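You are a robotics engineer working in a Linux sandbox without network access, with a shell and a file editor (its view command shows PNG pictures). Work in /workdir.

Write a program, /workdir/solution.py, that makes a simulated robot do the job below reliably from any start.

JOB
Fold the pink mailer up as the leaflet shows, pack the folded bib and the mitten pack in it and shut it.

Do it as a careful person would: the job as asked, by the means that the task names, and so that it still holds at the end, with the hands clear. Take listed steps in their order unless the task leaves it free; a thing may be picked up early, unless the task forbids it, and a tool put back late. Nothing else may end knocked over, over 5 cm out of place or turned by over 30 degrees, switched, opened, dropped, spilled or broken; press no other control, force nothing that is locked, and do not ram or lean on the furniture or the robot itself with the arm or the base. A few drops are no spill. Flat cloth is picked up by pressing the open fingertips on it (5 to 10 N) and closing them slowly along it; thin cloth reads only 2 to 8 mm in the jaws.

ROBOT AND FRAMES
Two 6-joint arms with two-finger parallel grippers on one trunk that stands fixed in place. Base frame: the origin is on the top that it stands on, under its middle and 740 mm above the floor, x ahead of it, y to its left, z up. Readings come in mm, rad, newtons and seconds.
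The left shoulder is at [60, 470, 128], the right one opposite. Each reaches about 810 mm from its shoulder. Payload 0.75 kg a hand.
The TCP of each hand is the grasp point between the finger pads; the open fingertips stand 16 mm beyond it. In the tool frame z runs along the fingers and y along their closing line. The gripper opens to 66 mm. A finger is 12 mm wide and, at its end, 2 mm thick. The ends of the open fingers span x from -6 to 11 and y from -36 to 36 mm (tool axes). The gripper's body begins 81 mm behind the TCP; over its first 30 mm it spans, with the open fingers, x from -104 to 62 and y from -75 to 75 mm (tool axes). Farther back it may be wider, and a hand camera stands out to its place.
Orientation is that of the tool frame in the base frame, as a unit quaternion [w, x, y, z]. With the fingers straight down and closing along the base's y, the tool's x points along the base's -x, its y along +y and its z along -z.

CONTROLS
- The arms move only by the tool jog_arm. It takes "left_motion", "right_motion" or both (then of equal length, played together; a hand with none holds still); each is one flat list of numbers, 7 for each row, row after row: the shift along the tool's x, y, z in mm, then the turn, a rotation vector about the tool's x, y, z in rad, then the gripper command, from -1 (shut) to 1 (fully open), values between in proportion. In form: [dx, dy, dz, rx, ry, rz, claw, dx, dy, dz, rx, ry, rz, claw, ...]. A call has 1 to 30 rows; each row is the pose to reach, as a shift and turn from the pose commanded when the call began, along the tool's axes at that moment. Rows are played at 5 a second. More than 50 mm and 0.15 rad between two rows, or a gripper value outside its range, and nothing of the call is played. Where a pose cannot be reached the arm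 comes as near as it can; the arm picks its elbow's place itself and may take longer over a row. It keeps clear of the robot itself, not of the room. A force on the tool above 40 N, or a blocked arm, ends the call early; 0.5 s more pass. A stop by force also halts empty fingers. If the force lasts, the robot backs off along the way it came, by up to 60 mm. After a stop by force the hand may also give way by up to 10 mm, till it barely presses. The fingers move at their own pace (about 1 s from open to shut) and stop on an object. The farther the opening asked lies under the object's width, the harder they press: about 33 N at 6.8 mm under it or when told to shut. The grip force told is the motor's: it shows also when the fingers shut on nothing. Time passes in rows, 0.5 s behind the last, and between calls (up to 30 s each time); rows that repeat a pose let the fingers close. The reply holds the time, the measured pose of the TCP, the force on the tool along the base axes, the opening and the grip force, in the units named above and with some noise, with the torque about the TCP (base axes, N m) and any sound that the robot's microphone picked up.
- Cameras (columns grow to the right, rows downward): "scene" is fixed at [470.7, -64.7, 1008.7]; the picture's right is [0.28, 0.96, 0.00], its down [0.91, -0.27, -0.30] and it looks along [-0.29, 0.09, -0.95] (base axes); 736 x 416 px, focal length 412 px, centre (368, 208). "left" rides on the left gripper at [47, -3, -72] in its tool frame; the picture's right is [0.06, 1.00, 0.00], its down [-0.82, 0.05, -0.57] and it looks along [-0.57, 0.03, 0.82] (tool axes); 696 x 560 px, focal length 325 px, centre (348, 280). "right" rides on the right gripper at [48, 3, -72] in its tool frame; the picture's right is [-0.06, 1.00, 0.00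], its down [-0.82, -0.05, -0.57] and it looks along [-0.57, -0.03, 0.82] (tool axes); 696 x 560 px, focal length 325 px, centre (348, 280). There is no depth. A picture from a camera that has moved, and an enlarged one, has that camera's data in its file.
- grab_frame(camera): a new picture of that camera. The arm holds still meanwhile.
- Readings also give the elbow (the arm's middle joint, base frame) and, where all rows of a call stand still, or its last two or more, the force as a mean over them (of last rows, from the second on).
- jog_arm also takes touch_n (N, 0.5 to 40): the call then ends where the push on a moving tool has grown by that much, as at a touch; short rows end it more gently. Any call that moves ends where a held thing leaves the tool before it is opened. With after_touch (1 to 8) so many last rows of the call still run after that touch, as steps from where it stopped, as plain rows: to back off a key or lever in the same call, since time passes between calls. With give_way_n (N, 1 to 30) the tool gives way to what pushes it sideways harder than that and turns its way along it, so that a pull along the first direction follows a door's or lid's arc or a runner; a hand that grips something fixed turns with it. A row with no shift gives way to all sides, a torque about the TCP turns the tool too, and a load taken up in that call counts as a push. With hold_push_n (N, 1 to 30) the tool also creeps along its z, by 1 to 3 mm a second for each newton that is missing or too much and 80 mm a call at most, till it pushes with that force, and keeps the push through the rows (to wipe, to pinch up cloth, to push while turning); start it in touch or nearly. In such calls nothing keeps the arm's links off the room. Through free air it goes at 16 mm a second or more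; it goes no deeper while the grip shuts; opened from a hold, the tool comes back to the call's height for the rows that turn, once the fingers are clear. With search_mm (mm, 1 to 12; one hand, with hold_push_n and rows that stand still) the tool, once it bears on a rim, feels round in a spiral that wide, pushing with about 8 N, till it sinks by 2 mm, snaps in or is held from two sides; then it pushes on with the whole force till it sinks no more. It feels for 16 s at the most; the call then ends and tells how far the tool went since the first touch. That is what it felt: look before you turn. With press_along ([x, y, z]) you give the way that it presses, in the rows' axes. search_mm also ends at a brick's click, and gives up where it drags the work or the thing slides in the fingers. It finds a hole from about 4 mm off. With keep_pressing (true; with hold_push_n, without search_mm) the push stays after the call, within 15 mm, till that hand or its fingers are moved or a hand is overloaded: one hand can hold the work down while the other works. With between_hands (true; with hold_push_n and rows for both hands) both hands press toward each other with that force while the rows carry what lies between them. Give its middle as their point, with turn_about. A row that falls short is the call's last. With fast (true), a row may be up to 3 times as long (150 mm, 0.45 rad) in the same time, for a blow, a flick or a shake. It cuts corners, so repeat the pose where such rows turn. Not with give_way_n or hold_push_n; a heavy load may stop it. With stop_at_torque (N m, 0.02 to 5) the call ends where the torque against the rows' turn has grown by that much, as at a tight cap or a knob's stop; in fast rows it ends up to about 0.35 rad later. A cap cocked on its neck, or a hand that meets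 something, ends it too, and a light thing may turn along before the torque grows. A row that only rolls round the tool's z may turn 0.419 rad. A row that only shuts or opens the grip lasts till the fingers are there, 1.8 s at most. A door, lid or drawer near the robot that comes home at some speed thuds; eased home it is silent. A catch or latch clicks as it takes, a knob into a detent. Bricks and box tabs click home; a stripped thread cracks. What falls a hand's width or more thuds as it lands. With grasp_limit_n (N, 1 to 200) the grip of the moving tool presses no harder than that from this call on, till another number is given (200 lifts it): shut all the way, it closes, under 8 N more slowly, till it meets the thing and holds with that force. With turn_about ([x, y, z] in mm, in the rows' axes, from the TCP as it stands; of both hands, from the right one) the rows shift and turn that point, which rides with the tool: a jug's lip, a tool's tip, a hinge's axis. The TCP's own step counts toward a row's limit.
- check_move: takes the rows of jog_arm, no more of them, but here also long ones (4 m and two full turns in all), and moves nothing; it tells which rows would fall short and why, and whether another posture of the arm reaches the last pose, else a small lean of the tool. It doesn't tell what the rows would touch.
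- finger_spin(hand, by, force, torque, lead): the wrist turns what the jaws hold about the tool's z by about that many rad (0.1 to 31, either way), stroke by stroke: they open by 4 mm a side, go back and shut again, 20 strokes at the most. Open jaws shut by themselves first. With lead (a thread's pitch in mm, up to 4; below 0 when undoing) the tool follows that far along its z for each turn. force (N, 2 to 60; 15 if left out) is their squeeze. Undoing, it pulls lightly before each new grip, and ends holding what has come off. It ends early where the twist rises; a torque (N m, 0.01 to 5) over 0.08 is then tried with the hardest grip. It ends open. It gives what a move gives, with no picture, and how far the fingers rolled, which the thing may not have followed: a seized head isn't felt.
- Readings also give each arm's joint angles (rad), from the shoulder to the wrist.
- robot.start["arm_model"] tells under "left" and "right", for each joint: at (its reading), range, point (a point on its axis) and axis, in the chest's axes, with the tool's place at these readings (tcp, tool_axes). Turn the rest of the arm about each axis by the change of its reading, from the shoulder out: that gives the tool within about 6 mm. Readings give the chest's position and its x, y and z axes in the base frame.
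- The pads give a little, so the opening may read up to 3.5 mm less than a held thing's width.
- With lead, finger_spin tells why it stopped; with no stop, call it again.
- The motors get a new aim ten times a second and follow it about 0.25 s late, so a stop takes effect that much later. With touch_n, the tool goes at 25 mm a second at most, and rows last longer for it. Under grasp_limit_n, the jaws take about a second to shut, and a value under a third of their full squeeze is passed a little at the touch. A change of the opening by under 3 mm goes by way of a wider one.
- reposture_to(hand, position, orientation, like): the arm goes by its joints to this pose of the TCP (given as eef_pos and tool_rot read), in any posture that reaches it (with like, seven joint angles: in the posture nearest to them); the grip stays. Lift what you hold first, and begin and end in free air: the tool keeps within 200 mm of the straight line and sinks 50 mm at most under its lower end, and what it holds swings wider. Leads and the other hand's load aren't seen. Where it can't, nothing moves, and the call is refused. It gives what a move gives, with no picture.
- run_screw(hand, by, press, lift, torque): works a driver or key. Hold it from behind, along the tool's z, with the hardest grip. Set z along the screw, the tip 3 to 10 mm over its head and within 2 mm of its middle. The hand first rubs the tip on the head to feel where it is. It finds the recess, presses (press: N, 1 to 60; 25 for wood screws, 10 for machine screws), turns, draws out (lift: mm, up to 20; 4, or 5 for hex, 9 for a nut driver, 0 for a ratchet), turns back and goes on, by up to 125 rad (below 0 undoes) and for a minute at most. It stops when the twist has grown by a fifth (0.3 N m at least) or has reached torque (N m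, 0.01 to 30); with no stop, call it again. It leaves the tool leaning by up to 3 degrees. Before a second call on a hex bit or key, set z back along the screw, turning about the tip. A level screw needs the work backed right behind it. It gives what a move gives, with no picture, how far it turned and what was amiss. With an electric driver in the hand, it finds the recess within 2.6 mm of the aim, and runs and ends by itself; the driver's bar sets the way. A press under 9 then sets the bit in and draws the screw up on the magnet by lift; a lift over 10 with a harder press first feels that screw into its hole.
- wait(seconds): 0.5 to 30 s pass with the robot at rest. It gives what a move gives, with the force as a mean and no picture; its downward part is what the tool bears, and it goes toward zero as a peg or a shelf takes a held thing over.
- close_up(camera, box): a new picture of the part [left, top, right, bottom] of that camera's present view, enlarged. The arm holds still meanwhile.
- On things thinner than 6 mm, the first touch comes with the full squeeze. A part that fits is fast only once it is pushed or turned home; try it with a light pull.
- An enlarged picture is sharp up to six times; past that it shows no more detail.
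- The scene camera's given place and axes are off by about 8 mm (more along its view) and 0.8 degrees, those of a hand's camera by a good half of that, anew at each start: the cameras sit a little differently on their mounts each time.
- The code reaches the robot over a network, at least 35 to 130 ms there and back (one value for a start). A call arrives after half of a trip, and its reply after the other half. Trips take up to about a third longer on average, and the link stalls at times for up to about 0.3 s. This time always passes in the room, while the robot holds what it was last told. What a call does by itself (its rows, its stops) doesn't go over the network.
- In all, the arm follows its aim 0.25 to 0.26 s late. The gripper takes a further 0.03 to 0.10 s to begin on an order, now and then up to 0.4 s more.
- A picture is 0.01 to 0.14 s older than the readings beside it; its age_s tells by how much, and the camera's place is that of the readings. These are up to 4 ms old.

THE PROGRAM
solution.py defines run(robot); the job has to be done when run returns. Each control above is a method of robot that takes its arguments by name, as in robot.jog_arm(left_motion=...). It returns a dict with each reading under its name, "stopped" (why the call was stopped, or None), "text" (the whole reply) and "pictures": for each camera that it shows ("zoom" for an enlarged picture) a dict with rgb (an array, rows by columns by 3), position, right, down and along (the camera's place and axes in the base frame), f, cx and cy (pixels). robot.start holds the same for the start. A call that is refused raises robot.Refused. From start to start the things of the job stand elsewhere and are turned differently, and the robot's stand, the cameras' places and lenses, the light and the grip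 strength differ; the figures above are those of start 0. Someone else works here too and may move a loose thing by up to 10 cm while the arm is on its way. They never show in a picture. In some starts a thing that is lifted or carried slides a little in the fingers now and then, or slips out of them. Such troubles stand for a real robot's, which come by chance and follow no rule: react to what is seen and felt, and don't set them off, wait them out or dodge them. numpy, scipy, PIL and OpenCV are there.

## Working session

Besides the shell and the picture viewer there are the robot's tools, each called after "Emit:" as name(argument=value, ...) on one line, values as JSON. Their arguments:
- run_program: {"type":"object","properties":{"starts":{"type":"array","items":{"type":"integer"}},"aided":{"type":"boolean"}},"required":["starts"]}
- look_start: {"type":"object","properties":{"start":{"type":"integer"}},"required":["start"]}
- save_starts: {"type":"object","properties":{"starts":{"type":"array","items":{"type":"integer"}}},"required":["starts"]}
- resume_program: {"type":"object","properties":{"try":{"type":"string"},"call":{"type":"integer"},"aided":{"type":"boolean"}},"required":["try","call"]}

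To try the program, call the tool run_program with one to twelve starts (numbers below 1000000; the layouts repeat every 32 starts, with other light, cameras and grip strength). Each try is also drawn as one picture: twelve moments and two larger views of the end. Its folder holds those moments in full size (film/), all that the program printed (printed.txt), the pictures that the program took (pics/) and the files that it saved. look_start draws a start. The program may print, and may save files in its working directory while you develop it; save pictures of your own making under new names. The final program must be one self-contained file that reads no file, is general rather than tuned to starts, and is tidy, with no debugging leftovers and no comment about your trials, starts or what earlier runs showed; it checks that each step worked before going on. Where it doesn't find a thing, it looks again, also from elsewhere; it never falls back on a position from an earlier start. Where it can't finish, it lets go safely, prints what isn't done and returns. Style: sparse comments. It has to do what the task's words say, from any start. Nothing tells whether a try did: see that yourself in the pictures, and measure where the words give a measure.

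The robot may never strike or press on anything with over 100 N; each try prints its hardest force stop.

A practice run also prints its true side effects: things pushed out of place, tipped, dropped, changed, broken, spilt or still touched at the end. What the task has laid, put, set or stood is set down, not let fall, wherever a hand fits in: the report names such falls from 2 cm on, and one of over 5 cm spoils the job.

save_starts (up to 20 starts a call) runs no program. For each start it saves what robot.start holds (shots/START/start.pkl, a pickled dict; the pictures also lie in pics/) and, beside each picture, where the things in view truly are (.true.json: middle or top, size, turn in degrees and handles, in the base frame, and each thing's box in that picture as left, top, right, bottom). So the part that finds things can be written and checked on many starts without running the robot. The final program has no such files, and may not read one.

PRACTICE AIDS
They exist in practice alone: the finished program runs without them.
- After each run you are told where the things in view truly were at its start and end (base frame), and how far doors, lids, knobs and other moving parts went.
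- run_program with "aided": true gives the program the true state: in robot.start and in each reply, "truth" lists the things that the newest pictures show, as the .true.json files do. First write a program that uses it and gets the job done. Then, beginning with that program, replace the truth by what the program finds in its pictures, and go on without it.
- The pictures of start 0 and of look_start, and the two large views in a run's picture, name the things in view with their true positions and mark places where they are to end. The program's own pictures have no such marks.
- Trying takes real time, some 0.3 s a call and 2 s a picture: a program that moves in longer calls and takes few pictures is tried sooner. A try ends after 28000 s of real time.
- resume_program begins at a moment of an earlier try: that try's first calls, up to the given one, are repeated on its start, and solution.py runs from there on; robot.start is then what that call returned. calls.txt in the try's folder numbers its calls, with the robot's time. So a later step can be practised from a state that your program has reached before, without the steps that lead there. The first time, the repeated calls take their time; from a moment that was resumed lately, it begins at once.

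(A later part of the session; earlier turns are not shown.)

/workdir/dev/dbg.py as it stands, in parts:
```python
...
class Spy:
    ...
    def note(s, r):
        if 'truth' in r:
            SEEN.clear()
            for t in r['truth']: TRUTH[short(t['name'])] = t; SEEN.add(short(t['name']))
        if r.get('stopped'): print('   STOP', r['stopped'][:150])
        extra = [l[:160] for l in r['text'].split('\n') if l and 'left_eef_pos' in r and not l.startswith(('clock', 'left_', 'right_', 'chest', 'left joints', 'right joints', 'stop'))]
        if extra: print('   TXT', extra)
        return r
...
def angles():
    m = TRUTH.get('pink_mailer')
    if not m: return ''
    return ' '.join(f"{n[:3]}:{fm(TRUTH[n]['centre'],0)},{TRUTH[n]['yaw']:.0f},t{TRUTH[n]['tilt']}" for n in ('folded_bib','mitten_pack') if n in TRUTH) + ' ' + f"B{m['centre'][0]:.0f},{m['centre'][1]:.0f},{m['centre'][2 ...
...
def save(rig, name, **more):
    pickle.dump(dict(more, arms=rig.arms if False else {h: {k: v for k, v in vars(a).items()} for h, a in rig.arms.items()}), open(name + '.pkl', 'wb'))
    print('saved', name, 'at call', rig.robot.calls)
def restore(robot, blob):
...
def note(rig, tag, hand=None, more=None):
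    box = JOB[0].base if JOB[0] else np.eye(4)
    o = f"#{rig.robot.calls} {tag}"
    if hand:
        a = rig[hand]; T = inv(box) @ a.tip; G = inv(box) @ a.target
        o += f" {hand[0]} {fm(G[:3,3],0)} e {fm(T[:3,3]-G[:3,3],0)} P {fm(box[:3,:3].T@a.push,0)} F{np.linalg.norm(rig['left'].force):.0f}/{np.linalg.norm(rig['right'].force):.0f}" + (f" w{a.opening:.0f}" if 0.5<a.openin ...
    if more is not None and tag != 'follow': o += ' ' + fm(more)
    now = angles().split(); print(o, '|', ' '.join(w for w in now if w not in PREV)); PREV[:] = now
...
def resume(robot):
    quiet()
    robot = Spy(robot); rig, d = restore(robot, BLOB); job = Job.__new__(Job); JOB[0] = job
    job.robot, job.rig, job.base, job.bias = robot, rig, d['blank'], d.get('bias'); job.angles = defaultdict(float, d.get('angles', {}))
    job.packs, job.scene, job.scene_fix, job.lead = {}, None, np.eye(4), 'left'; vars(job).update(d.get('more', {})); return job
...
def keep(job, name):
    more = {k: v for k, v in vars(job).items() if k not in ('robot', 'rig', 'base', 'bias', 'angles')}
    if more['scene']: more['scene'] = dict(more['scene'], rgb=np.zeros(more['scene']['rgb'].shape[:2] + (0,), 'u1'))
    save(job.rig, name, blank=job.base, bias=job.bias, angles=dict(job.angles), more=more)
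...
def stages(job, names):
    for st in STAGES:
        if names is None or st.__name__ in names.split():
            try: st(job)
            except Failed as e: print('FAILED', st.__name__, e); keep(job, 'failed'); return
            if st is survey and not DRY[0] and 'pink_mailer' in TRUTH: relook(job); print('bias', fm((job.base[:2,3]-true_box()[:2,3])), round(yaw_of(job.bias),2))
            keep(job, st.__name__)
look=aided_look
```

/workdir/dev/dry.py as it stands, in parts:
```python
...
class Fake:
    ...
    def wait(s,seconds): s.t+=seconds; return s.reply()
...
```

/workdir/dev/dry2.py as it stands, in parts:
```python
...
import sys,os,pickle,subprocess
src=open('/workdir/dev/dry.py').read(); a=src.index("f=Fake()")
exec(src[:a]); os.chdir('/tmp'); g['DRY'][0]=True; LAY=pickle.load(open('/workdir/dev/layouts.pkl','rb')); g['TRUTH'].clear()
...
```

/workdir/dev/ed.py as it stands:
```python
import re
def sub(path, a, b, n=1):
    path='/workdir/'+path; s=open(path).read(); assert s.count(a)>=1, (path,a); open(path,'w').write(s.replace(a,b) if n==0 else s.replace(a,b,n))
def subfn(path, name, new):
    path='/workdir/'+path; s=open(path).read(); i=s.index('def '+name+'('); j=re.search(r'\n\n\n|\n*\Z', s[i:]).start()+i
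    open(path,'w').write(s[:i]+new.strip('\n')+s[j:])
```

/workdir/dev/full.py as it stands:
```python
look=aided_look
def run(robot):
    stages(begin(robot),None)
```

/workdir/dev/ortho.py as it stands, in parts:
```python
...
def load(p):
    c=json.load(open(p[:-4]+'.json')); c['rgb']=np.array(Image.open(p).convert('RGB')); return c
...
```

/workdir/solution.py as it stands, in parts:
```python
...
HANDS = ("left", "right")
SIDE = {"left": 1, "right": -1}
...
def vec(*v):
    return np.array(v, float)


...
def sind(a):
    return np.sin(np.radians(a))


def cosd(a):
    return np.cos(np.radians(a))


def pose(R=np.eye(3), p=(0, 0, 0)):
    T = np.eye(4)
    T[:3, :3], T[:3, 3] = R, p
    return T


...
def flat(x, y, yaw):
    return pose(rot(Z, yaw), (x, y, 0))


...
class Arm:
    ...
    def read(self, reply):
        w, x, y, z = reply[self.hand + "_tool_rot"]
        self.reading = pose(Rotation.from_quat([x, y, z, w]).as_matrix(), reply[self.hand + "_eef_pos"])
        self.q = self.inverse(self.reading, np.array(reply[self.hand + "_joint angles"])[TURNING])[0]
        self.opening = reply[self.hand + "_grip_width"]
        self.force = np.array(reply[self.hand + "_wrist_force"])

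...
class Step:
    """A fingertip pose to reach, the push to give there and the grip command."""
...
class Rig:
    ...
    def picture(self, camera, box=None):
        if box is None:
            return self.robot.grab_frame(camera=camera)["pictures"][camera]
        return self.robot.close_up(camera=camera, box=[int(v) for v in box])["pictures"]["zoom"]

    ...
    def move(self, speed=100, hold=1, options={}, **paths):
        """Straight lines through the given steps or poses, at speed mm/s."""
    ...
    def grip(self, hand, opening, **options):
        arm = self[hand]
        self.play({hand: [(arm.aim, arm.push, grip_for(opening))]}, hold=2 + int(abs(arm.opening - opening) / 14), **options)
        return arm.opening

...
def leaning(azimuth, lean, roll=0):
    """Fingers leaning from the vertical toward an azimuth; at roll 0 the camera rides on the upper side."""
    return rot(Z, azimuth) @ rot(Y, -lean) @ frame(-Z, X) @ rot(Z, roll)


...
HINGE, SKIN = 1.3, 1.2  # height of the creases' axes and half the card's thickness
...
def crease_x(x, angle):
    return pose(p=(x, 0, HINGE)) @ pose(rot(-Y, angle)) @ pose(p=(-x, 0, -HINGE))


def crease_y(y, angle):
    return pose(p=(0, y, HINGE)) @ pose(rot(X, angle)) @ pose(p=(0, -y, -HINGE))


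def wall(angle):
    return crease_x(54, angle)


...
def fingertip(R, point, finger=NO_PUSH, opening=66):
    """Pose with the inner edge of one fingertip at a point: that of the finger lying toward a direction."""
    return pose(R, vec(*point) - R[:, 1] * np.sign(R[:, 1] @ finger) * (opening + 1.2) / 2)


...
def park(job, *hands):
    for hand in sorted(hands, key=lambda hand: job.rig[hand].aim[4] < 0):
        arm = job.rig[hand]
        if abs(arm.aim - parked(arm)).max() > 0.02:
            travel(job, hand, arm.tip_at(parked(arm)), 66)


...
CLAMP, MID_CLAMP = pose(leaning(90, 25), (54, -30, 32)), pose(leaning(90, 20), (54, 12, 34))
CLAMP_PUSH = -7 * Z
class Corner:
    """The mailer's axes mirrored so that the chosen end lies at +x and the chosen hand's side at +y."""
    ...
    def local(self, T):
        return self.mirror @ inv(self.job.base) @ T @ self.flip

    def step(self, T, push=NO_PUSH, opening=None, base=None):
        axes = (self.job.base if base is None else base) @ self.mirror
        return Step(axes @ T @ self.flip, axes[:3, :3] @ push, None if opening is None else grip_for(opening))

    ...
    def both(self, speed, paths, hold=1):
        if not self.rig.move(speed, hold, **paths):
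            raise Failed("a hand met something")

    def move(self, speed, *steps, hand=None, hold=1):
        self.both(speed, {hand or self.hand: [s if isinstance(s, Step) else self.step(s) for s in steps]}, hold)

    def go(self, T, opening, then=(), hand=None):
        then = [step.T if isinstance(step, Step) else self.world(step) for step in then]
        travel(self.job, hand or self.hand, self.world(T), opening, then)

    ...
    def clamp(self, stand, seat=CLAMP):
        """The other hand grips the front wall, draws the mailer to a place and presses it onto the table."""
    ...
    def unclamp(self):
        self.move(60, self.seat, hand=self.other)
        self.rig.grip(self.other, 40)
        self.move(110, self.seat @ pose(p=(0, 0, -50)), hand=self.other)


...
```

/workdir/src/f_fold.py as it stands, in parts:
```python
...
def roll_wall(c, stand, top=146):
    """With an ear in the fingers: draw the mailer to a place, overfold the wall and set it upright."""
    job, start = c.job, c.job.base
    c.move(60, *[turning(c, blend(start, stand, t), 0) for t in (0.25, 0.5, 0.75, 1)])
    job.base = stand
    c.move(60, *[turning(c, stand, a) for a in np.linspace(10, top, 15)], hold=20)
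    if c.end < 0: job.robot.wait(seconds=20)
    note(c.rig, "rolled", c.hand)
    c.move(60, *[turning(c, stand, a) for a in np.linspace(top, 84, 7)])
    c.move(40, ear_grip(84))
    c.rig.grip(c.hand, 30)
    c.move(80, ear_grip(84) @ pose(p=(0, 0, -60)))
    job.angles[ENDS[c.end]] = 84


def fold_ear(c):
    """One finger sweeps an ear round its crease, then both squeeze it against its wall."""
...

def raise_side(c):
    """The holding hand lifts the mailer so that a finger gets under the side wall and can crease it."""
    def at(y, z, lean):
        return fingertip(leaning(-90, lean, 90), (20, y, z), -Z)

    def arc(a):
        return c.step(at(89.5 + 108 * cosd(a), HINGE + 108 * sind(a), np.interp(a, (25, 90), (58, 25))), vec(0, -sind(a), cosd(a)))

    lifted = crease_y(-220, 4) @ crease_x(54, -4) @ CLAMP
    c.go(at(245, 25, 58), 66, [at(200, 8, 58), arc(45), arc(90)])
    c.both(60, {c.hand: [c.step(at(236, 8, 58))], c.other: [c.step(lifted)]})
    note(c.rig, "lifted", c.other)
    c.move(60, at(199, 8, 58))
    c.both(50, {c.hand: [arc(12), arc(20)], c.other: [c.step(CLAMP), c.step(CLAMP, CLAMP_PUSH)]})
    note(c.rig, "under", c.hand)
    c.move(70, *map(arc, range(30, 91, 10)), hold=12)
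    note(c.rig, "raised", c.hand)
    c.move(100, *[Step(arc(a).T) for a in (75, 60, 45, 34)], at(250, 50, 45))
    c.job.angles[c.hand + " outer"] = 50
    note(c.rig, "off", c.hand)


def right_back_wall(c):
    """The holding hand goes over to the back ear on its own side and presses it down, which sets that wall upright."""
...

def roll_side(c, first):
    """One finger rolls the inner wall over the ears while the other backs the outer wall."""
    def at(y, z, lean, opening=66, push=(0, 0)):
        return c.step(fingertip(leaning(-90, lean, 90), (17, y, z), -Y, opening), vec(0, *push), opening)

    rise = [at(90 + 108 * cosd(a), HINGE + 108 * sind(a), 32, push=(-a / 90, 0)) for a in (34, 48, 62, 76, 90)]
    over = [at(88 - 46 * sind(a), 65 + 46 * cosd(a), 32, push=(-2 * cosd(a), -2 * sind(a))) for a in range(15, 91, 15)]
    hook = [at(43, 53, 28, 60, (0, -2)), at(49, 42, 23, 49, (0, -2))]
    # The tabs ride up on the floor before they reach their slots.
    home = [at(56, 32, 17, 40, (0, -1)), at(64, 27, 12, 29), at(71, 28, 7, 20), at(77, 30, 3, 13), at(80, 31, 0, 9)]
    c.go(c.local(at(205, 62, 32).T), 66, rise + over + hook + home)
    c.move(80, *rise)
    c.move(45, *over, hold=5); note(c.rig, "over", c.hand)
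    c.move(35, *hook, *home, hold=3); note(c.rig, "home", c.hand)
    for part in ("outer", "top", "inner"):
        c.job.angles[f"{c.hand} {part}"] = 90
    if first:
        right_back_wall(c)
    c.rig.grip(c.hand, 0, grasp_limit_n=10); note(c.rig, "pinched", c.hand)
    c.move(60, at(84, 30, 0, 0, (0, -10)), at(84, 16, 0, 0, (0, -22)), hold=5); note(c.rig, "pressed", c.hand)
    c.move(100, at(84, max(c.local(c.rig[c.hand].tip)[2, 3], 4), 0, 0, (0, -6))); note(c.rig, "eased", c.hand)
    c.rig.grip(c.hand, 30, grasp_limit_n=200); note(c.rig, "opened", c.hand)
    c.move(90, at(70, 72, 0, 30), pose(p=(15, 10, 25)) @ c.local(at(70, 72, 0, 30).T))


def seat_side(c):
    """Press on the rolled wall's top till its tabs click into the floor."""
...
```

```bash
cd /workdir; for s in 21 8; do echo "=== $s"; sed -n '/saved pack/,$p' runs/053_start$s/log.txt | sed -E 's/(fol|mit):[^ ]* //g' | cut -c1-170 | grep -v "relook\|clamped"; done; head -3 runs/053_start0/calls.txt; sed -n '264,267p' runs/053_start0/calls.txt | cut -c1-150; tail -2 runs/052_start10/calls.txt | cut -c1-100; ls runs/052_start10 runs/053_start0 | grep -v look
```

```text
=== 21
saved pack at call 345
#351 look | B226,-20,2 -5°
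#356 pinched l -79,50,200 e -1,0,0 P 0,0,0 F4/9 w2 | lid=-2 tuck_flap=1
#358 turned l -44,50,165 e 4,0,0 P 0,0,0 F2/9 w2 | B226,-19,2 lid=1 tuck_flap=102
#364 look | front=89 tuck_flap=56
#371 squeezed l -63,50,115 e 2,1,-1 P 0,0,0 F6/10 w11 | B227,-19,2 Ltop=83 Rlid_wing=162 front=90
#377 look | Rlid_wing=95 front=89
#384 look | B228,-18,2
#390 look | B223,25,2 7° front=90
#397 squeezed r -63,-50,115 e 4,-1,-1 P 0,0,0 F5/4 w12 | B224,27,2 6° Llid_wing=160 back=84 lid=1
#403 look | B224,28,2 Llid_wing=94 back=83
#410 look | B224,29,2 Rinner=16
saved fold_lid at call 410
#414 rim l 0,85,66 e 0,6,-14 P 0,0,-16 F2/2 | 
#418 steered r -39,30,188 e 0,0,-1 P 0,0,-1 F1/7 | back=90 lid=6 tuck_flap=67
#419 steered r -19,30,167 e -2,0,-1 P 0,0,-2 F1/5 | back=91 lid=14 tuck_flap=83
#420 steered r -4,30,137 e -1,0,0 P -1,0,-2 F1/6 | lid=23 tuck_flap=99
#421 steered r 5,30,120 e -3,1,2 P -1,0,-3 F1/7 w52 | B220,28,2 7° lid=32 tuck_flap=107
#422 steered r 11,30,108 e -2,1,1 P -1,0,-3 F1/5 w45 | B221,28,2 Rfront_ear=81 Rlid_wing=85 lid=44 tuck_flap=116
#423 steered r 14,30,98 e -1,1,1 P -1,0,-3 F1/5 w46 | B220,28,2 Rback_ear=90 Rlid_wing=83 lid=52 tuck_flap=117
#424 steered r 17,30,89 e -3,1,1 P -1,0,-3 F1/8 w46 | Rback_ear=89 Rfront_ear=82 lid=58 tuck_flap=118
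#425 steered r 22,30,82 e -8,2,4 P -1,0,-3 F0/8 w47 | B220,29,2 tuck_flap=121
#426 steered r 29,30,84 e 3,-1,4 P 2,0,-5 F0/9 w47 | B233,28,2 5° Rfront_ear=81 lid=62 tuck_flap=112
#427 steered r 32,30,82 e 1,-1,11 P 1,0,-6 F1/12 w47 | B234,28,2 Rback_ear=88 Rfront_ear=77 Rlid_wing=82 lid=63 tuck_flap=106
#428 steered r 33,30,77 e 2,0,18 P 1,0,-6 F1/12 w47 | B234,29,2 Rback_ear=85 Rfront_ear=67 Rlid_wing=78 front=88 lid=66 tuck_flap=104
#429 steered r 33,30,69 e 5,-1,19 P 0,0,-8 F1/21 w48 | B235,29,2 Rback_ear=81 Rfront_ear=65 Rlid_wing=74 front=83 lid=73 tuck_flap=98
#430 pressed r 33,30,69 e 5,0,18 P 0,0,-8 F2/18 w48 | lid=74
   STOP stopped in row 10 (right hand): the held thing left the tool; the commanded pose is now the measured one
#432 off r 34,30,111 e 0,-3,-7 P 0,0,0 F2/4 w46 | B233,29,2 Rfront_ear=66 Rlid_wing=75
#440 look | 
saved shut at call 440
=== 8
saved pack at call 346
#352 look | B225,-23,2 -6° Rback_ear=89 front=89
#357 pinched l -77,50,200 e 1,-2,2 P 0,0,0 F3/6 w2 | B225,-24,2 lid=-2
#359 turned l -42,50,165 e 1,0,0 P 0,0,0 F4/6 w2 | B224,-23,2 -7° Rback_ear=90 Rinner=99 back=83 lid=-1 tuck_flap=104
#365 look | B226,-25,2 tuck_flap=57
   STOP stopped in row 4 (left hand): the held thing left the tool; the commanded pose is now the measured one
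#373 squeezed l -64,50,115 e 1,1,-2 P 0,0,0 F6/19 w11 | B229,-28,2 -5° Rlid_wing=160 Rtop=80 front=90 lid=-2
#379 look | B230,-27,2 Rlid_wing=93 lid=-1
#387 look | B228,-28,2
#393 look | B227,22,2 6°
#400 squeezed r -65,-50,115 e -2,-1,-3 P 0,0,0 F4/4 w11 | B236,31,2 t1 Llid_wing=16 Louter=51 Ltop=62 back=87 front=91 lid=4
#406 look | B234,28,2 7° Llid_wing=10 Louter=49 Ltop=56 back=88 lid=6
#409 TIGHT l 54,5,81 e 1,-2,0 P 0,0,0 F3/4 w40 0.9,-1.1 | B234,29,2 8° lid=1
#413 look | lid=0 tuck_flap=56
saved fold_lid at call 413
#413 TIGHT l 109,359,230 e 0,0,-1 P 0,0,0 F3/4 3.5,2.9 | 
#417 rim l 0,85,66 e 0,-1,0 P 0,0,-16 F14/2 | B234,27,2
#421 steered r -39,30,188 e -1,0,-2 P 0,0,-1 F14/7 | Llid_wing=5 back=89 lid=8 tuck_flap=66
#422 steered r -19,30,167 e -4,1,0 P 0,0,-2 F14/4 | Llid_wing=3 back=90 lid=10 tuck_flap=88
#423 steered r -4,30,137 e -9,1,-4 P -1,0,-2 F14/4 | Llid_wing=2 back=91 lid=6 tuck_flap=58
#424 steered r 5,30,120 e -23,5,11 P -1,0,-3 F22/22 w56 | t1 Llid_wing=1 Rback_ear=91 Rfront_ear=91 lid=5 tuck_flap=63
#425 steered r 11,30,108 e -28,9,18 P -1,0,-3 F22/28 w51 | B236,28,4 Llid_wing=-4 lid=7 tuck_flap=71
#426 steered r 14,30,98 e -26,9,24 P -1,0,-3 F21/31 w52 | B237,28,4 Llid_wing=-11 back=89 lid=16
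#427 steered r 17,30,89 e -24,9,26 P -1,0,-3 F21/31 w52 | B238,29,3 9° Linner=42 Llid_wing=-8 back=86 lid=27 tuck_flap=70
#428 steered r 22,30,82 e -17,7,26 P -1,0,-3 F18/25 w51 | B238,29,2 Llid_wing=-6 Rback_ear=90 Rfront_ear=90 back=91 lid=28
#429 steered r 29,30,84 e -17,7,28 P 2,0,-5 F17/20 w61 | B239,29,2 Llid_wing=-5 lid=29 tuck_flap=54
#430 steered r 32,30,82 e -20,8,39 P 1,0,-6 F18/35 | Llid_wing=-2 lid=25 tuck_flap=42
   STOP stopped in row 3 (right hand): the force on the tool passed its limit at 51 N (the readings are from after the stop); the commanded pose is now the me
FAILED shut a hand met something
saved failed at call 431
1 3.3 s jog_arm
2 4.1 s reposture_to
3 5.2 s reposture_to
264 672.5 s jog_arm
265 672.7 s close_up
266 677.3 s jog_arm
267 678.9 s jog_arm
412 999.1 s jog_arm
413 999.3 s close_up
runs/052_start10:
calls.txt
film.png
fold_back.pkl
fold_lid.pkl
fold_sides.pkl
leftFalse.pkl
leftTrue.pkl
log.txt
pack.pkl
printed.txt
rightFalse.pkl
rightTrue.pkl
shut.pkl
solution.py

runs/053_start0:
calls.txt
clear_table.pkl
film
film.png
fold_back.pkl
fold_front.pkl
fold_lid.pkl
fold_sides.pkl
leftTrue.pkl
log.txt
pack.pkl
pics
printed.txt
rightFalse.pkl
rightTrue.pkl
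shut.pkl
solution.py
survey.pkl
```

```bash
cd /workdir; python3 - <<'E'
import sys; sys.path.insert(0,'/workdir/dev')
from ed import *
subfn('src/f_fold.py','raise_side','''
def raise_side(c):
    """The holding hand tips the mailer up so that a finger gets under the side wall and can crease it."""
    def at(y, z, lean):
        return fingertip(leaning(-90, lean, 90), (20, y, z), -Z)

    def arc(a):
        return c.step(at(89.5 + 108 * cosd(a), HINGE + 108 * sind(a), np.interp(a, (25, 90), (58, 25))), vec(0, -sind(a), cosd(a)))

    lifted = crease_y(-220, 2) @ crease_x(-54, 10) @ crease_x(54, -8) @ CLAMP
    c.go(at(245, 25, 58), 66, [at(200, 6, 58), arc(45), arc(90)])
    c.both(60, {c.hand: [c.step(at(238, 6, 58))], c.other: [c.step(lifted)]})
    note(c.rig, "lifted", c.other)
    c.move(60, at(199, 6, 58))
    c.both(50, {c.hand: [arc(12), arc(20)], c.other: [c.step(CLAMP), c.step(CLAMP, CLAMP_PUSH)]})
    note(c.rig, "under", c.hand)
    c.move(70, *map(arc, range(30, 91, 10)), hold=12)
    note(c.rig, "raised", c.hand)
    c.move(100, *[Step(arc(a).T) for a in (75, 60, 45, 34)], at(250, 50, 45))
    c.job.angles[c.hand + " outer"] = 50
    note(c.rig, "off", c.hand)
''')
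subfn('src/f_fold.py','roll_side','''
def roll_side(c, first, support=8):
    """One finger rolls the inner wall over the ears while the other backs the outer wall."""
    def at(y, z, lean, opening=66, push=(0, 0)):
        return c.step(fingertip(leaning(-90, lean, 90), (17, y, z), -Y, opening), vec(0, *push), opening)

    rise = [at(90 + 108 * cosd(a), HINGE + 108 * sind(a), 32, push=(-a / 90, 0)) for a in (34, 48, 62, 76, 90)]
    over = [at(88 - (46 + a / 15) * sind(a), 65 + (46 + a / 15) * cosd(a), 31, push=(-2 * cosd(a), -2 * sind(a))) for a in range(15, 91, 15)]
    hook = [at(35, 52, 24, 64, (0, -2)), at(39, 38, 17, 56, (0, -2)), at(47, 27, 9, 45, (0, -1))]
    # The tabs ride up on the floor before they reach their slots, so the inner finger rises.
    home = [at(56, 22, 3, 35), at(64, 20, 0, 26), at(71, 22, 5, 19), at(76, 23, 6, 13), at(80, 23, 3, 9)]
    c.go(c.local(at(205, 62, 32).T), 66, rise + over + hook + home)
    c.both(80, {c.hand: rise, c.other: [c.step(crease_x(54, -support) @ CLAMP, CLAMP_PUSH)]})
    c.move(45, *over, hold=5); note(c.rig, "over", c.hand)
    c.move(35, *hook, *home, hold=3); note(c.rig, "home", c.hand)
    for part in ("outer", "top", "inner"):
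        c.job.angles[f"{c.hand} {part}"] = 90
    if c.rig[c.hand].opening > 15:
        c.move(50, at(60, 30, 5, 40), at(45, 60, 28), at(60, 105, 32), at(120, 130, 32)); return False
    if first:
        right_back_wall(c)
    else:
        c.move(40, c.step(CLAMP, CLAMP_PUSH), hand=c.other)
    c.rig.grip(c.hand, 0, grasp_limit_n=10); note(c.rig, "pinched", c.hand)
    c.move(60, at(84, 23, 0, 0, (0, -10)), at(84, 14, 0, 0, (0, -22)), hold=5); note(c.rig, "pressed", c.hand)
    c.move(100, at(84, max(c.local(c.rig[c.hand].tip)[2, 3], 4), 0, 0, (0, -6))); note(c.rig, "eased", c.hand)
    c.rig.grip(c.hand, 30, grasp_limit_n=200); note(c.rig, "opened", c.hand)
    c.move(90, at(70, 72, 0, 30), pose(p=(15, 10, 25)) @ c.local(at(70, 72, 0, 30).T))
    return True
''')
sub('src/f_fold.py',"    if c.end < 0: job.robot.wait(seconds=20)\n","")
sub('dev/dbg.py',"robot = Spy(robot); rig, d = restore(robot, BLOB)","robot = Spy(robot); rig, d = restore(robot, BLOB if isinstance(BLOB, bytes) else BLOB[min(BLOB, key=lambda t: abs(t - robot.start['clock']))])")
E
cat > dev/mk.sh <<'E'
#!/bin/bash
# mk.sh experiment.py [state.pkl | run_dir:call:name ...]
cd /workdir
cat src/[a-y]_*.py dev/dbg.py > solution.py
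e=$1; shift
python3 - "$@" >> solution.py <<'P'
import sys
a=sys.argv[1:]
if a and ':' not in a[0]: print('BLOB =',repr(open(a[0],'rb').read()))
elif a:
    B={}
    for x in a:
        d,n,f=x.split(':'); t=[float(l.split()[1]) for l in open(f'runs/{d}/calls.txt') if l.split()[0]==n][0]
        B[t]=open(f'runs/{d}/{f}.pkl','rb').read(); print('#',x,t); print(x,t,file=sys.stderr)
    print('BLOB =',repr(B))
P
cat $e >> solution.py
python3 -m py_compile solution.py
E
grep -n "saved" runs/052_start10/log.txt runs/053_start21/log.txt; cat > dev/r1.py <<'E'
def side(job, hand, tries):
    c = Corner(job, hand); c.clamp(flat(215, 0, -6 * SIDE[hand])); look(job)
    if job.angles[hand + ' back ear'] < 60:
        for end in (1, -1): fold_ear(Corner(job, hand, end)); look(job, hand)
    raise_side(c); look(job, hand)
    for support in tries:
        ok = roll_side(c, hand == 'left', support); look(job, hand)
        if ok: break
    seat_side(c); c.unclamp(); park(job, *HANDS); look(job); keep(job, hand + 'side')
def run(robot):
    job = resume(robot); job.scene = job.rig.picture('scene')
    t = robot.start['clock']
    if t < 600: side(job, 'left', (8, 8))
    if t < 800:
        side(job, 'right', (0, 8) if t > 600 else (8, 8)); stages(job, "pack fold_lid")
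    stages(job, "shut")
E
dev/mk.sh dev/full.py runs/051_start10/fold_front.pkl; sed -i 's/if c.rig\[c.hand\].opening > 15:/if c.rig[c.hand].opening > 15:/' solution.py; timeout 500 python3 dev/dry2.py "[0]" "fold_front fold_back fold_sides"
```

```text
runs/052_start10/log.txt:13:saved fold_back at call 30
runs/052_start10/log.txt:23:saved leftFalse at call 69
runs/052_start10/log.txt:32:saved rightFalse at call 108
runs/052_start10/log.txt:56:saved leftTrue at call 148
runs/052_start10/log.txt:81:saved rightTrue at call 188
runs/052_start10/log.txt:82:saved fold_sides at call 188
runs/052_start10/log.txt:101:saved pack at call 222
runs/052_start10/log.txt:118:saved fold_lid at call 282
runs/052_start10/log.txt:127:saved shut at call 303
runs/053_start21/log.txt:4:saved survey at call 40
runs/053_start21/log.txt:14:saved clear_table at call 82
runs/053_start21/log.txt:25:saved fold_front at call 120
runs/053_start21/log.txt:34:saved fold_back at call 150
runs/053_start21/log.txt:44:saved rightFalse at call 192
runs/053_start21/log.txt:73:saved leftTrue at call 271
runs/053_start21/log.txt:95:saved rightTrue at call 311
runs/053_start21/log.txt:96:saved fold_sides at call 311
runs/053_start21/log.txt:116:saved pack at call 345
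runs/053_start21/log.txt:132:saved fold_lid at call 410
runs/053_start21/log.txt:151:saved shut at call 440
== 0 ok 467 s
#13 TIGHT l 78,115,62 e -2,2,0 P 0,0,0 F0/0 5.6,9.6 | 
fold_front
fold_back
fold_sides
```

```bash
cd /workdir; dev/mk.sh dev/r1.py 053_start0:265:leftTrue 052_start10:392:fold_lid 053_start21:192:rightFalse
```

```text
053_start0:265:leftTrue 672.7
052_start10:392:fold_lid 942.0
053_start21:192:rightFalse 474.1
```

Emit:
resume_program(try="052_start10", call=392, aided=true)

```text
start 10: the program ran to its end; ended at 1006 s after 28 calls; force stops 0; side effects: none; picture: runs/054_start10/film.png
truly, at the start (base frame, mm): pink mailer middle [240.0, -73.0, 2.0], turned 95.0 degrees; folded bib middle [122.0, -329.0, 9.0], turned 80.0 degrees; pink mailer inside top [236.0, -73.0, 3.0], turned 95.0 degrees; mitten pack middle [44.0, 333.0, 9.0], turned -168.0 degrees; pink mailer right front ear middle [313.0, 43.0, 2.0], turned to -0.0 degrees (shut 90.0, open 0.0); pink mailer front wall middle [324.0, -65.0, 2.0], turned to 0.0 degrees (shut 90.0, open 0.0); pink mailer right outer wall middle [228.0, 47.0, 2.0], turned to -0.0 degrees (shut 90.0, open 0.0); pink mailer right wall top middle [225.0, 81.0, 2.0], turned to 0.0 degrees (shut 90.0, open 0.0); pink mailer right inner wall middle [222.0, 115.0, 2.0], turned to 0.0 degrees (shut 90.0, open 0.0); pink mailer left front ear middle [334.0, -173.0, 2.0], turned to -0.0 degrees (shut 90.0, open 0.0); pink mailer left outer wall middle [251.0, -192.0, 2.0], turned to -0.0 degrees (shut 90.0, open 0.0); pink mailer left wall top middle [254.0, -227.0, 2.0], turned to 0.0 degrees (shut 90.0, open 0.0); pink mailer left inner wall middle [257.0, -261.0, 2.0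], turned to 0.0 degrees (shut 90.0, open 0.0); pink mailer right back ear middle [146.0, 27.0, 2.0], turned to 0.0 degrees (shut 90.0, open 0.0); pink mailer left back ear middle [166.0, -189.0, 2.0], turned to 0.0 degrees (shut 90.0, open 0.0); pink mailer back wall middle [154.0, -81.0, 2.0], turned to -0.0 degrees (shut 90.0, open 0.0)
truly, at the end (base frame, mm): pink mailer middle [233.0, 31.0, 2.0], turned 98.0 degrees; pink mailer right wall top middle [222.0, 116.0, 65.0], turned to 89.9 degrees (shut 90.0, open 0.0); pink mailer right front ear middle [252.0, 120.0, 32.0], turned to 89.5 degrees (shut 90.0, open 0.0); pink mailer right outer wall middle [222.0, 119.0, 33.0], turned to 89.6 degrees (shut 90.0, open 0.0); pink mailer right inner wall middle [223.0, 112.0, 34.0], turned to 89.4 degrees (shut 90.0, open 0.0); pink mailer right lid wing middle [222.0, 105.0, 39.0], turned to 95.8 degrees (shut 90.0, open 0.0); pink mailer left wall top middle [244.0, -53.0, 65.0], turned to 88.9 degrees (shut 90.0, open 0.0); pink mailer left outer wall middle [245.0, -57.0, 33.0], turned to 89.6 degrees (shut 90.0, open 0.0); pink mailer left front ear middle [275.0, -49.0, 32.0], turned to 89.5 degrees (shut 90.0, open 0.0); pink mailer left inner wall middle [244.0, -49.0, 34.0], turned to 90.4 degrees (shut 90.0, open 0.0); pink mailer left lid wing middle [242.0, -45.0, 39.0], turned to 91.5 degrees (shut 90.0, open 0.0); pink mailer lid middle [233.0, 31.0, 62.0], turned to 91.3 degrees (shut 90.0, open 0.0); pink mailer front wall middle [287.0, 38.0, 33.0], turned to 89.1 degrees (shut 90.0, open 0.0); pink mailer tuck flap middle [284.0, 38.0, 32.0], turned to 88.3 degrees (shut 90.0, open 0.0); pink mailer back wall middle [180.0, 24.0, 33.0], turned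 to 91.2 degrees (shut 90.0, open 0.0)
truly, parts that move: pink mailer right front ear turns from 90 (shut) to 0 (open) degrees: -0 at the start, -19.9 to 160 on the way, 89.5 at the end; pink mailer front wall turns from 90 (shut) to 0 (open) degrees: 0 at the start, 0 to 145.4 on the way, 89.1 at the end; pink mailer right outer wall turns from 90 (shut) to 0 (open) degrees: -0 at the start, -0.1 to 90.2 on the way, 89.6 at the end; pink mailer right wall top turns from 90 (shut) to 0 (open) degrees: 0 at the start, 0 to 89.9 on the way, 89.9 at the end; pink mailer right inner wall turns from 90 (shut) to 0 (open) degrees: 0 at the start, 0 to 112.1 on the way, 89.4 at the end; pink mailer left front ear turns from 90 (shut) to 0 (open) degrees: -0 at the start, -26.3 to 159.6 on the way, 89.5 at the end; pink mailer left outer wall turns from 90 (shut) to 0 (open) degrees: -0 at the start, -0 to 89.9 on the way, 89.6 at the end; pink mailer left wall top turns from 90 (shut) to 0 (open) degrees: 0 at the start, 0 to 89.2 on the way, 88.9 at the end
```

Emit:
resume_program(try="053_start0", call=265, aided=true)

```text
start 0: the program ran to its end; ended at 1004 s after 160 calls; force stops 1, the hardest at 50 N; side effects: gift box lid is still touched; gift box flap is still touched; gift box right inner is still touched; picture: runs/055_start0/film.png
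truly, at the start (base frame, mm): pink mailer middle [220.0, 46.0, 2.0], turned 124.0 degrees; folded bib middle [203.0, -349.0, 9.0], turned 58.0 degrees; pink mailer inside top [216.0, 43.0, 3.0], turned 124.0 degrees; mitten pack middle [119.0, 347.0, 9.0], turned -138.0 degrees; pink mailer left inner wall middle [325.0, -111.0, 2.0], turned to 0.0 degrees (shut 90.0, open 0.0); pink mailer left wall top middle [306.0, -83.0, 2.0], turned to 0.0 degrees (shut 90.0, open 0.0); pink mailer front wall middle [290.0, 93.0, 2.0], turned to 0.0 degrees (shut 90.0, open 0.0); pink mailer right front ear middle [229.0, 183.0, 2.0], turned to -0.0 degrees (shut 90.0, open 0.0); pink mailer left outer wall middle [286.0, -54.0, 2.0], turned to -0.0 degrees (shut 90.0, open 0.0); pink mailer left front ear middle [350.0, 2.0, 2.0], turned to -0.0 degrees (shut 90.0, open 0.0); pink mailer left back ear middle [210.0, -91.0, 2.0], turned to 0.0 degrees (shut 90.0, open 0.0); pink mailer right outer wall middle [153.0, 145.0, 2.0], turned to -0.0 degrees (shut 90.0, open 0.0); pink mailer right wall top middle [133.0, 174.0, 2.0], turned to 0.0 degrees (shut 90.0, open 0.0); pink mailer left lid wing middle [135.0, -132.0, 2.0], turned to 0.0 degrees (shut 90.0, open 0.0); pink mailer right inner wall middle [114.0, 203.0, 2.0], turned to 0.0 degrees (shut 90.0, open 0.0); pink mailer back wall middle [148.0, -2.0, 2.0], turned to -0.0 degrees (shut 90.0, open 0.0)
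truly, at the end (base frame, mm): pink mailer middle [263.0, 38.0, 2.0], turned 97.0 degrees; folded bib middle [263.0, 23.0, 12.0], turned 100.0 degrees; pink mailer inside top [259.0, 37.0, 3.0], turned 97.0 degrees; mitten pack middle [260.0, 42.0, 29.0], turned -80.0 degrees; pink mailer right inner wall middle [251.0, 130.0, 63.0], turned to 75.0 degrees (shut 90.0, open 0.0); pink mailer right wall top middle [247.0, 161.0, 56.0], turned to 44.1 degrees (shut 90.0, open 0.0); pink mailer tuck flap middle [237.0, 34.0, 177.0], turned to 75.6 degrees (shut 90.0, open 0.0); pink mailer lid middle [211.0, 31.0, 117.0], turned to -3.6 degrees (shut 90.0, open 0.0); pink mailer right back ear middle [224.0, 117.0, 31.0], turned to 93.2 degrees (shut 90.0, open 0.0); pink mailer right outer wall middle [249.0, 143.0, 27.0], turned to 54.7 degrees (shut 90.0, open 0.0); pink mailer right lid wing middle [197.0, 130.0, 117.0], turned to -3.1 degrees (shut 90.0, open 0.0); pink mailer right front ear middle [286.0, 121.0, 34.0], turned to 103.2 degrees (shut 90.0, open 0.0); pink mailer left lid wing middle [244.0, -41.0, 118.0], turned to 93.0 degrees (shut 90.0, open 0.0); pink mailer back wall middle [211.0, 31.0, 33.0], turned to 92.6 degrees (shut 90.0, open 0.0); pink mailer front wall middle [319.0, 45.0, 33.0], turned to 85.0 degrees (shut 90.0, open 0.0); pink mailer left inner wall middle [277.0, -69.0, 69.0], turned to 62.6 degrees (shut 90.0, open 0.0)
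truly, parts that move: pink mailer left inner wall turns from 90 (shut) to 0 (open) degrees: 0 at the start, 0 to 110.5 on the way, 62.6 at the end; pink mailer left wall top turns from 90 (shut) to 0 (open) degrees: 0 at the start, 0 to 79.8 on the way, 41.8 at the end; pink mailer front wall turns from 90 (shut) to 0 (open) degrees: 0 at the start, -0.3 to 144.2 on the way, 85 at the end; pink mailer right front ear turns from 90 (shut) to 0 (open) degrees: -0 at the start, -25.3 to 161 on the way, 103.2 at the end; pink mailer left outer wall turns from 90 (shut) to 0 (open) degrees: -0 at the start, -0.1 to 90 on the way, 45.9 at the end; pink mailer left front ear turns from 90 (shut) to 0 (open) degrees: -0 at the start, -16.7 to 160.5 on the way, 89.4 at the end; pink mailer left back ear turns from 90 (shut) to 0 (open) degrees: 0 at the start, -19.9 to 159.2 on the way, 88.1 at the end; pink mailer right outer wall turns from 90 (shut) to 0 (open) degrees: -0 at the start, -0 to 90.5 on the way, 54.7 at the end
```

```bash
cd /workdir; cat > dev/lg.sh <<'E'
#!/bin/bash
# lg.sh run [from] [to]
sed -n "/${2:-^}/,/${3:-ZZZZ}/p" /workdir/runs/$1/log.txt | sed -E 's/(fol|mit):[^ ]* ?//g' | cut -c1-170 | grep -v "relook\|clamped\|look | $"
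E
chmod +x dev/lg.sh; dev/lg.sh 054_start10; echo; dev/lg.sh 055_start0 '^' 'saved pack'
```

```text
   TXT ['4.04 times; it has an f, cx and cy of its own']
  restore left 0.3
  restore right 1.8
#5 rim l 0,85,66 e 0,-2,1 P 0,0,-16 F14/2 | B233,30,2 7° Lback_ear=90 Lfront_ear=90 Linner=90 Llid_wing=92 Louter=90 Ltop=89 Rback_ear=90 Rfront_ear=90 Rinner=93 Rlid_win
#9 steered r -39,30,188 e -1,0,-1 P 0,0,-1 F14/8 | Rtop=88 back=88 lid=9 tuck_flap=66
#10 steered r -19,30,167 e -2,0,0 P 0,0,-2 F13/5 | back=91 lid=13 tuck_flap=83
#11 steered r -4,30,137 e -2,0,-1 P -1,0,-2 F13/4 | lid=21 tuck_flap=102
#12 steered r 5,30,120 e -5,1,-1 P -1,0,-3 F13/6 w52 | lid=28 tuck_flap=116
#13 steered r 11,30,108 e -4,0,-1 P -1,0,-3 F12/7 w46 | lid=40 tuck_flap=123
#14 steered r 14,30,98 e -2,0,1 P -1,0,-3 F14/7 w48 | lid=47 tuck_flap=122
#15 steered r 17,30,89 e -3,0,0 P -1,0,-3 F13/4 w47 | lid=56 tuck_flap=125
#16 steered r 22,30,82 e -5,1,-2 P -1,0,-3 F13/9 w46 | 8° lid=63 tuck_flap=126
#17 steered r 29,30,84 e 1,-1,-2 P 2,0,-5 F12/9 w47 | lid=70 tuck_flap=104
#18 steered r 32,30,82 e 0,-3,-2 P 1,0,-6 F13/10 w46 | lid=78 tuck_flap=100
#19 steered r 33,30,77 e 0,-4,-2 P 1,0,-6 F12/9 w47 | front=89 lid=85 tuck_flap=94
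#20 steered r 33,30,69 e -1,-5,0 P 0,0,-8 F13/8 w47 | lid=91 tuck_flap=88
#21 pressed r 33,30,69 e -1,-5,0 P 0,0,-8 F13/8 w46 | 
#22 off r 34,30,111 e 0,-1,2 P 0,0,0 F13/3 w46 | 
#28 look | B233,31,2 Rinner=89 Rtop=90
saved shut at call 28

   TXT ['3.82 times; it has an f, cx and cy of its own']
  restore left 2.7
  restore right 3.2
#7 look | B224,9,2 6° Rinner=66
#9 lifted l 51,32,57 e 1,1,1 P 0,0,0 F8/3 w2 | B223,16,16 t12 back=82 front=80
#11 under r 20,-173,67 e 1,0,3 P 0,0,1 F9/6 | B224,16,2 Linner=6 Louter=15 Ltop=7 back=81 front=90
#12 raised r 20,-59,124 e 1,0,4 P 0,1,0 F10/4 | Louter=82
#13 off r 20,-226,74 e 2,0,3 P 0,0,0 F10/4 | Lback_ear=88 Linner=1 Louter=41 Ltop=1
#16 look | Rtop=47
#19 over r 17,-65,48 e 1,-2,3 P 0,0,-2 F8/3 | B221,25,2 Lback_ear=90 Linner=12 Louter=87 Ltop=80 Router=46
#20 home r 17,-85,23 e -2,8,6 P 0,0,0 F6/3 w9 | B218,23,2 Lfront_ear=90 Linner=110 Louter=90 Ltop=70
#22 pinched r 17,-85,23 e -2,8,6 P 0,0,0 F6/5 w9 | 
#23 pressed r 17,-85,14 e -6,7,-4 P 0,0,-22 F8/17 w9 | B217,23,2 Linner=106 Ltop=74 back=82
#24 eased r 17,-85,10 e -6,7,0 P 0,0,-6 F7/11 w9 | Linner=105 Ltop=75
#25 opened r 17,-85,10 e -2,-1,-3 P 0,0,-6 F5/2 w30 | B218,24,2 Ltop=74
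#29 look | B218,25,2 t1 Lback_ear=87 Lfront_ear=89 Linner=64 Louter=51 Ltop=42
#32 pressed r 14,-83,67 e 2,-3,0 P 0,0,-8 F6/7 w3 | B218,27,2 Lback_ear=83 Linner=72 Louter=46 Ltop=47
#33 pressed r 14,-83,67 e 2,-4,0 P 0,0,-14 F4/14 w3 | Lback_ear=82 Louter=45 back=83
#34 pressed r 14,-83,67 e 2,-4,-1 P 0,0,-20 F5/20 w3 | Lback_ear=83 Linner=73
#35 pressed r 14,-83,67 e 2,-6,-2 P 0,0,-26 F5/24 w3 | Lback_ear=80 Linner=74 Louter=43 back=84
#43 look | B216,32,2 Lback_ear=86 Linner=64 Louter=45 Ltop=42 Rtop=48 back=83 front=83
saved rightside at call 43
#46 seen bib r -26,-484,87 e 1,-1,0 P 0,0,0 F1/4 230.4,-452.5,0.5 | 
#48 seen bib r -26,-485,36 e 1,0,1 P 0,0,0 F2/3 230.6,-452.9,0.2 | 
#50 gripped r -26,-485,7 e 1,0,0 P 0,0,0 F2/6 w51 | 
#51 carried r 25,-175,16 e 2,-2,4 P 0,0,0 F2/4 w51 | 
#52 carried r 9,0,84 e 2,-1,4 P 0,0,0 F1/11 w51 | B215,39,2 Louter=51
#53 carried r -9,0,15 e 3,0,5 P 0,0,0 F1/2 w51 | 
#54 laid r -9,0,15 e 3,0,4 P 0,0,0 F1/3 w58 | 
#60 look | Rtop=47
#63 seen mitten pack l 69,408,87 e 2,2,2 P 0,0,0 F3/5 229.1,451.7,-0.5 | 
#65 seen mitten pack l 68,408,36 e 1,3,2 P 0,0,0 F3/3 229.3,452.2,0.0 | 
#67 gripped l 68,408,7 e 0,2,1 P 0,0,0 F4/2 w49 | 
#68 carried l 25,175,16 e 2,4,1 P 0,0,0 F5/3 w49 | 
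#69 carried l 9,0,84 e 2,4,0 P 0,0,0 F7/3 w49 | B215,34,2 Router=49
#70 carried l -9,0,33 e 4,3,2 P 0,0,0 F7/3 w49 | Rtop=48
#71 laid l -9,0,33 e 3,3,0 P 0,0,0 F2/2 w56 | 
saved pack at call 77
#83 look | B241,-20,2 -7° Rtop=47 front=90
#88 pinched l -83,50,199 e -1,-2,1 P 0,0,0 F3/5 w2 | B241,-22,2 Louter=50
#90 turned l -47,50,165 e 0,-1,0 P 0,0,0 F4/4 w2 | B240,-21,2 -8° back=78 lid=4 tuck_flap=102
#96 look | B240,-22,2 -7° back=80 front=89 lid=1 tuck_flap=56
#103 squeezed l -68,50,114 e 0,0,-2 P 0,0,0 F4/4 w11 | B247,-29,2 -6° Lback_ear=88 Rlid_wing=14 Rtop=48 back=90 front=90 lid=2
#109 look | B248,-28,2 -8° Router=50 back=87 lid=3
#112 TIGHT r 54,-5,81 e 2,-1,6 P 0,0,0 F4/4 w40 1.2,-0.8 | B249,-28,2 back=86 front=83 lid=1
#116 look | Llid_wing=-1
#116 TIGHT l -8,431,230 e 1,-1,0 P 0,0,0 F3/3 1.5,1.1 | 
#122 look | B240,21,2 6° back=84 front=90
#129 squeezed r -60,-50,115 e 1,0,-2 P 0,0,0 F4/4 w11 | B244,27,2 Llid_wing=160 Louter=51 back=83
#135 look | Llid_wing=97 Louter=46 Router=49
#142 look | B242,27,2 Llid_wing=96 Rlid_wing=10 back=82 front=83
saved fold_lid at call 142
#146 rim l 0,85,66 e 1,-2,1 P 0,0,-16 F16/1 | Rback_ear=97 Rfront_ear=94 Rinner=68 Router=53 Rtop=50 back=83
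#150 steered r -39,30,188 e 2,-1,-2 P 0,0,-1 F15/6 | Llid_wing=94 Rback_ear=94 Rfront_ear=95 Router=52 back=92 front=84 lid=4 tuck_flap=68
#151 steered r -19,30,167 e -3,0,-2 P 0,0,-2 F14/4 | Linner=63 Llid_wing=93 Rfront_ear=96 Rinner=69 Rlid_wing=5 back=93 front=85 lid=12 tuck_flap=85
#152 steered r -4,30,137 e -7,1,-4 P -1,0,-2 F15/3 | Rlid_wing=10 back=92 lid=5 tuck_flap=58
#153 steered r 5,30,120 e -23,4,12 P -1,0,-3 F17/23 w56 | t1 Rfront_ear=98 Router=53 back=93 lid=3 tuck_flap=65
#154 steered r 11,30,108 e -26,7,19 P -1,0,-3 F19/30 w52 | B245,29,3 Rfront_ear=103 Router=54 lid=5 tuck_flap=73
#155 steered r 14,30,98 e -22,7,25 P -1,0,-3 F16/29 w52 | Rfront_ear=104 Rlid_wing=5 lid=12
#156 steered r 17,30,89 e -19,7,28 P -1,0,-3 F17/31 w51 | B245,30,2 Rlid_wing=-8 lid=18
#157 steered r 22,30,82 e -15,7,28 P -1,0,-3 F14/28 w52 | B246,30,2 7° Rback_ear=95 Rfront_ear=105 Rinner=76 Rlid_wing=-23 Router=55 Rtop=43 back=92 lid=27 tuck_flap=72
#158 steered r 29,30,84 e -22,7,32 P 2,0,-5 F16/27 w57 | B247,31,2 Rback_ear=93 Rlid_wing=-15 lid=22 tuck_flap=64
#159 steered r 32,30,82 e -20,9,41 P 1,0,-6 F16/34 | Rfront_ear=106 tuck_flap=47
   STOP stopped in row 3 (right hand): the force on the tool passed its limit at 50 N (the readings are from after the stop); the commanded pose is now the me
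FAILED shut a hand met something
saved failed at call 160
```

View /workdir/runs/054_start10/film.png

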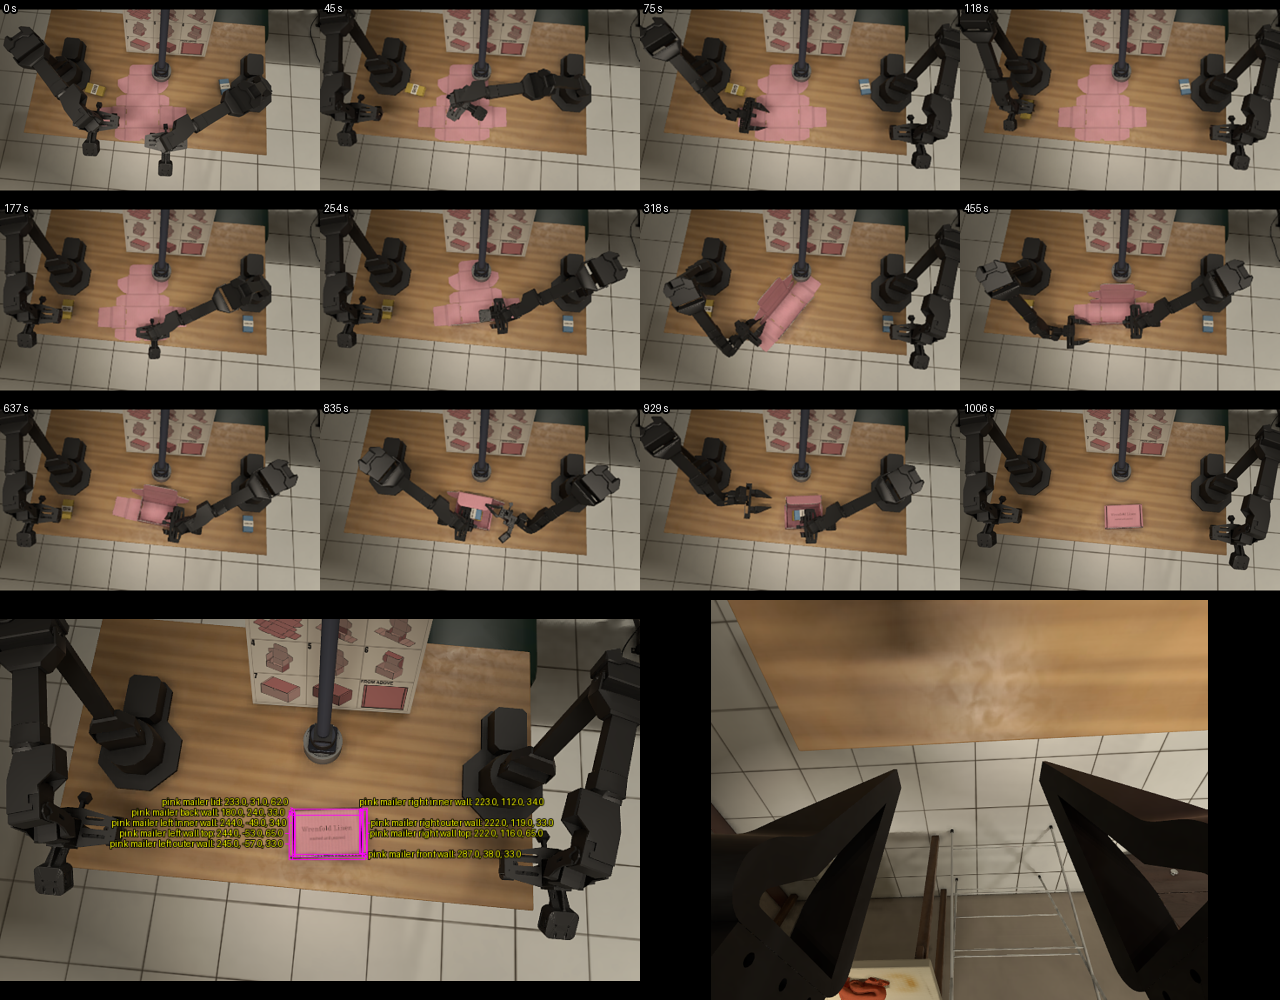

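```bash
cd /workdir; ls runs/*/look*.pkl | cut -d/ -f2 | uniq -c | tr '\n' ' '; cat > dev/lk.py <<'E'
import pickle,glob,sys,numpy as np
from PIL import Image,ImageDraw
def sheet(ims,cols,w=420,out='/tmp/a.png'):
    ims=[(n,Image.fromarray(i) if isinstance(i,np.ndarray) else i) for n,i in ims]
    ims=[(n,i.resize((int(i.width*min(w/i.width,.8*w/i.height)),int(i.height*min(w/i.width,.8*w/i.height))),Image.LANCZOS)) for n,i in ims]
    rows=[ims[k:k+cols] for k in range(0,len(ims),cols)]; H=[max(i.height for _,i in r) for r in rows]
    W=Image.new('RGB',(w*cols,sum(H))); d=ImageDraw.Draw(W); y=0
    for r,h in zip(rows,H):
        for j,(n,i) in enumerate(r): W.paste(i,(j*w,y)); d.text((j*w+3,y+2),n,fill=(255,255,0))
        y+=h
    W.save(out)
if __name__=='__main__':
    fs=sorted(glob.glob(f'/workdir/runs/{sys.argv[1]}/look*.pkl'))[eval(sys.argv[2]) if len(sys.argv)>2 else slice(None)]
    sheet([(f[-11:-4],pickle.load(open(f,'rb'))['views']['scene'][0]['rgb']) for f in fs],4,360)
E
python3 dev/lk.py 053_start21 "slice(0,None,2)"
```

```text
     20 049_start0       6 049_start31       6 049_start8       6 051_start10      20 051_start17      19 051_start21      22 051_start8      30 052_start10      32 053_start0      31 053_start17      32 053_start21      33 053_start8       1 054_start10      15 055_start0 
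```

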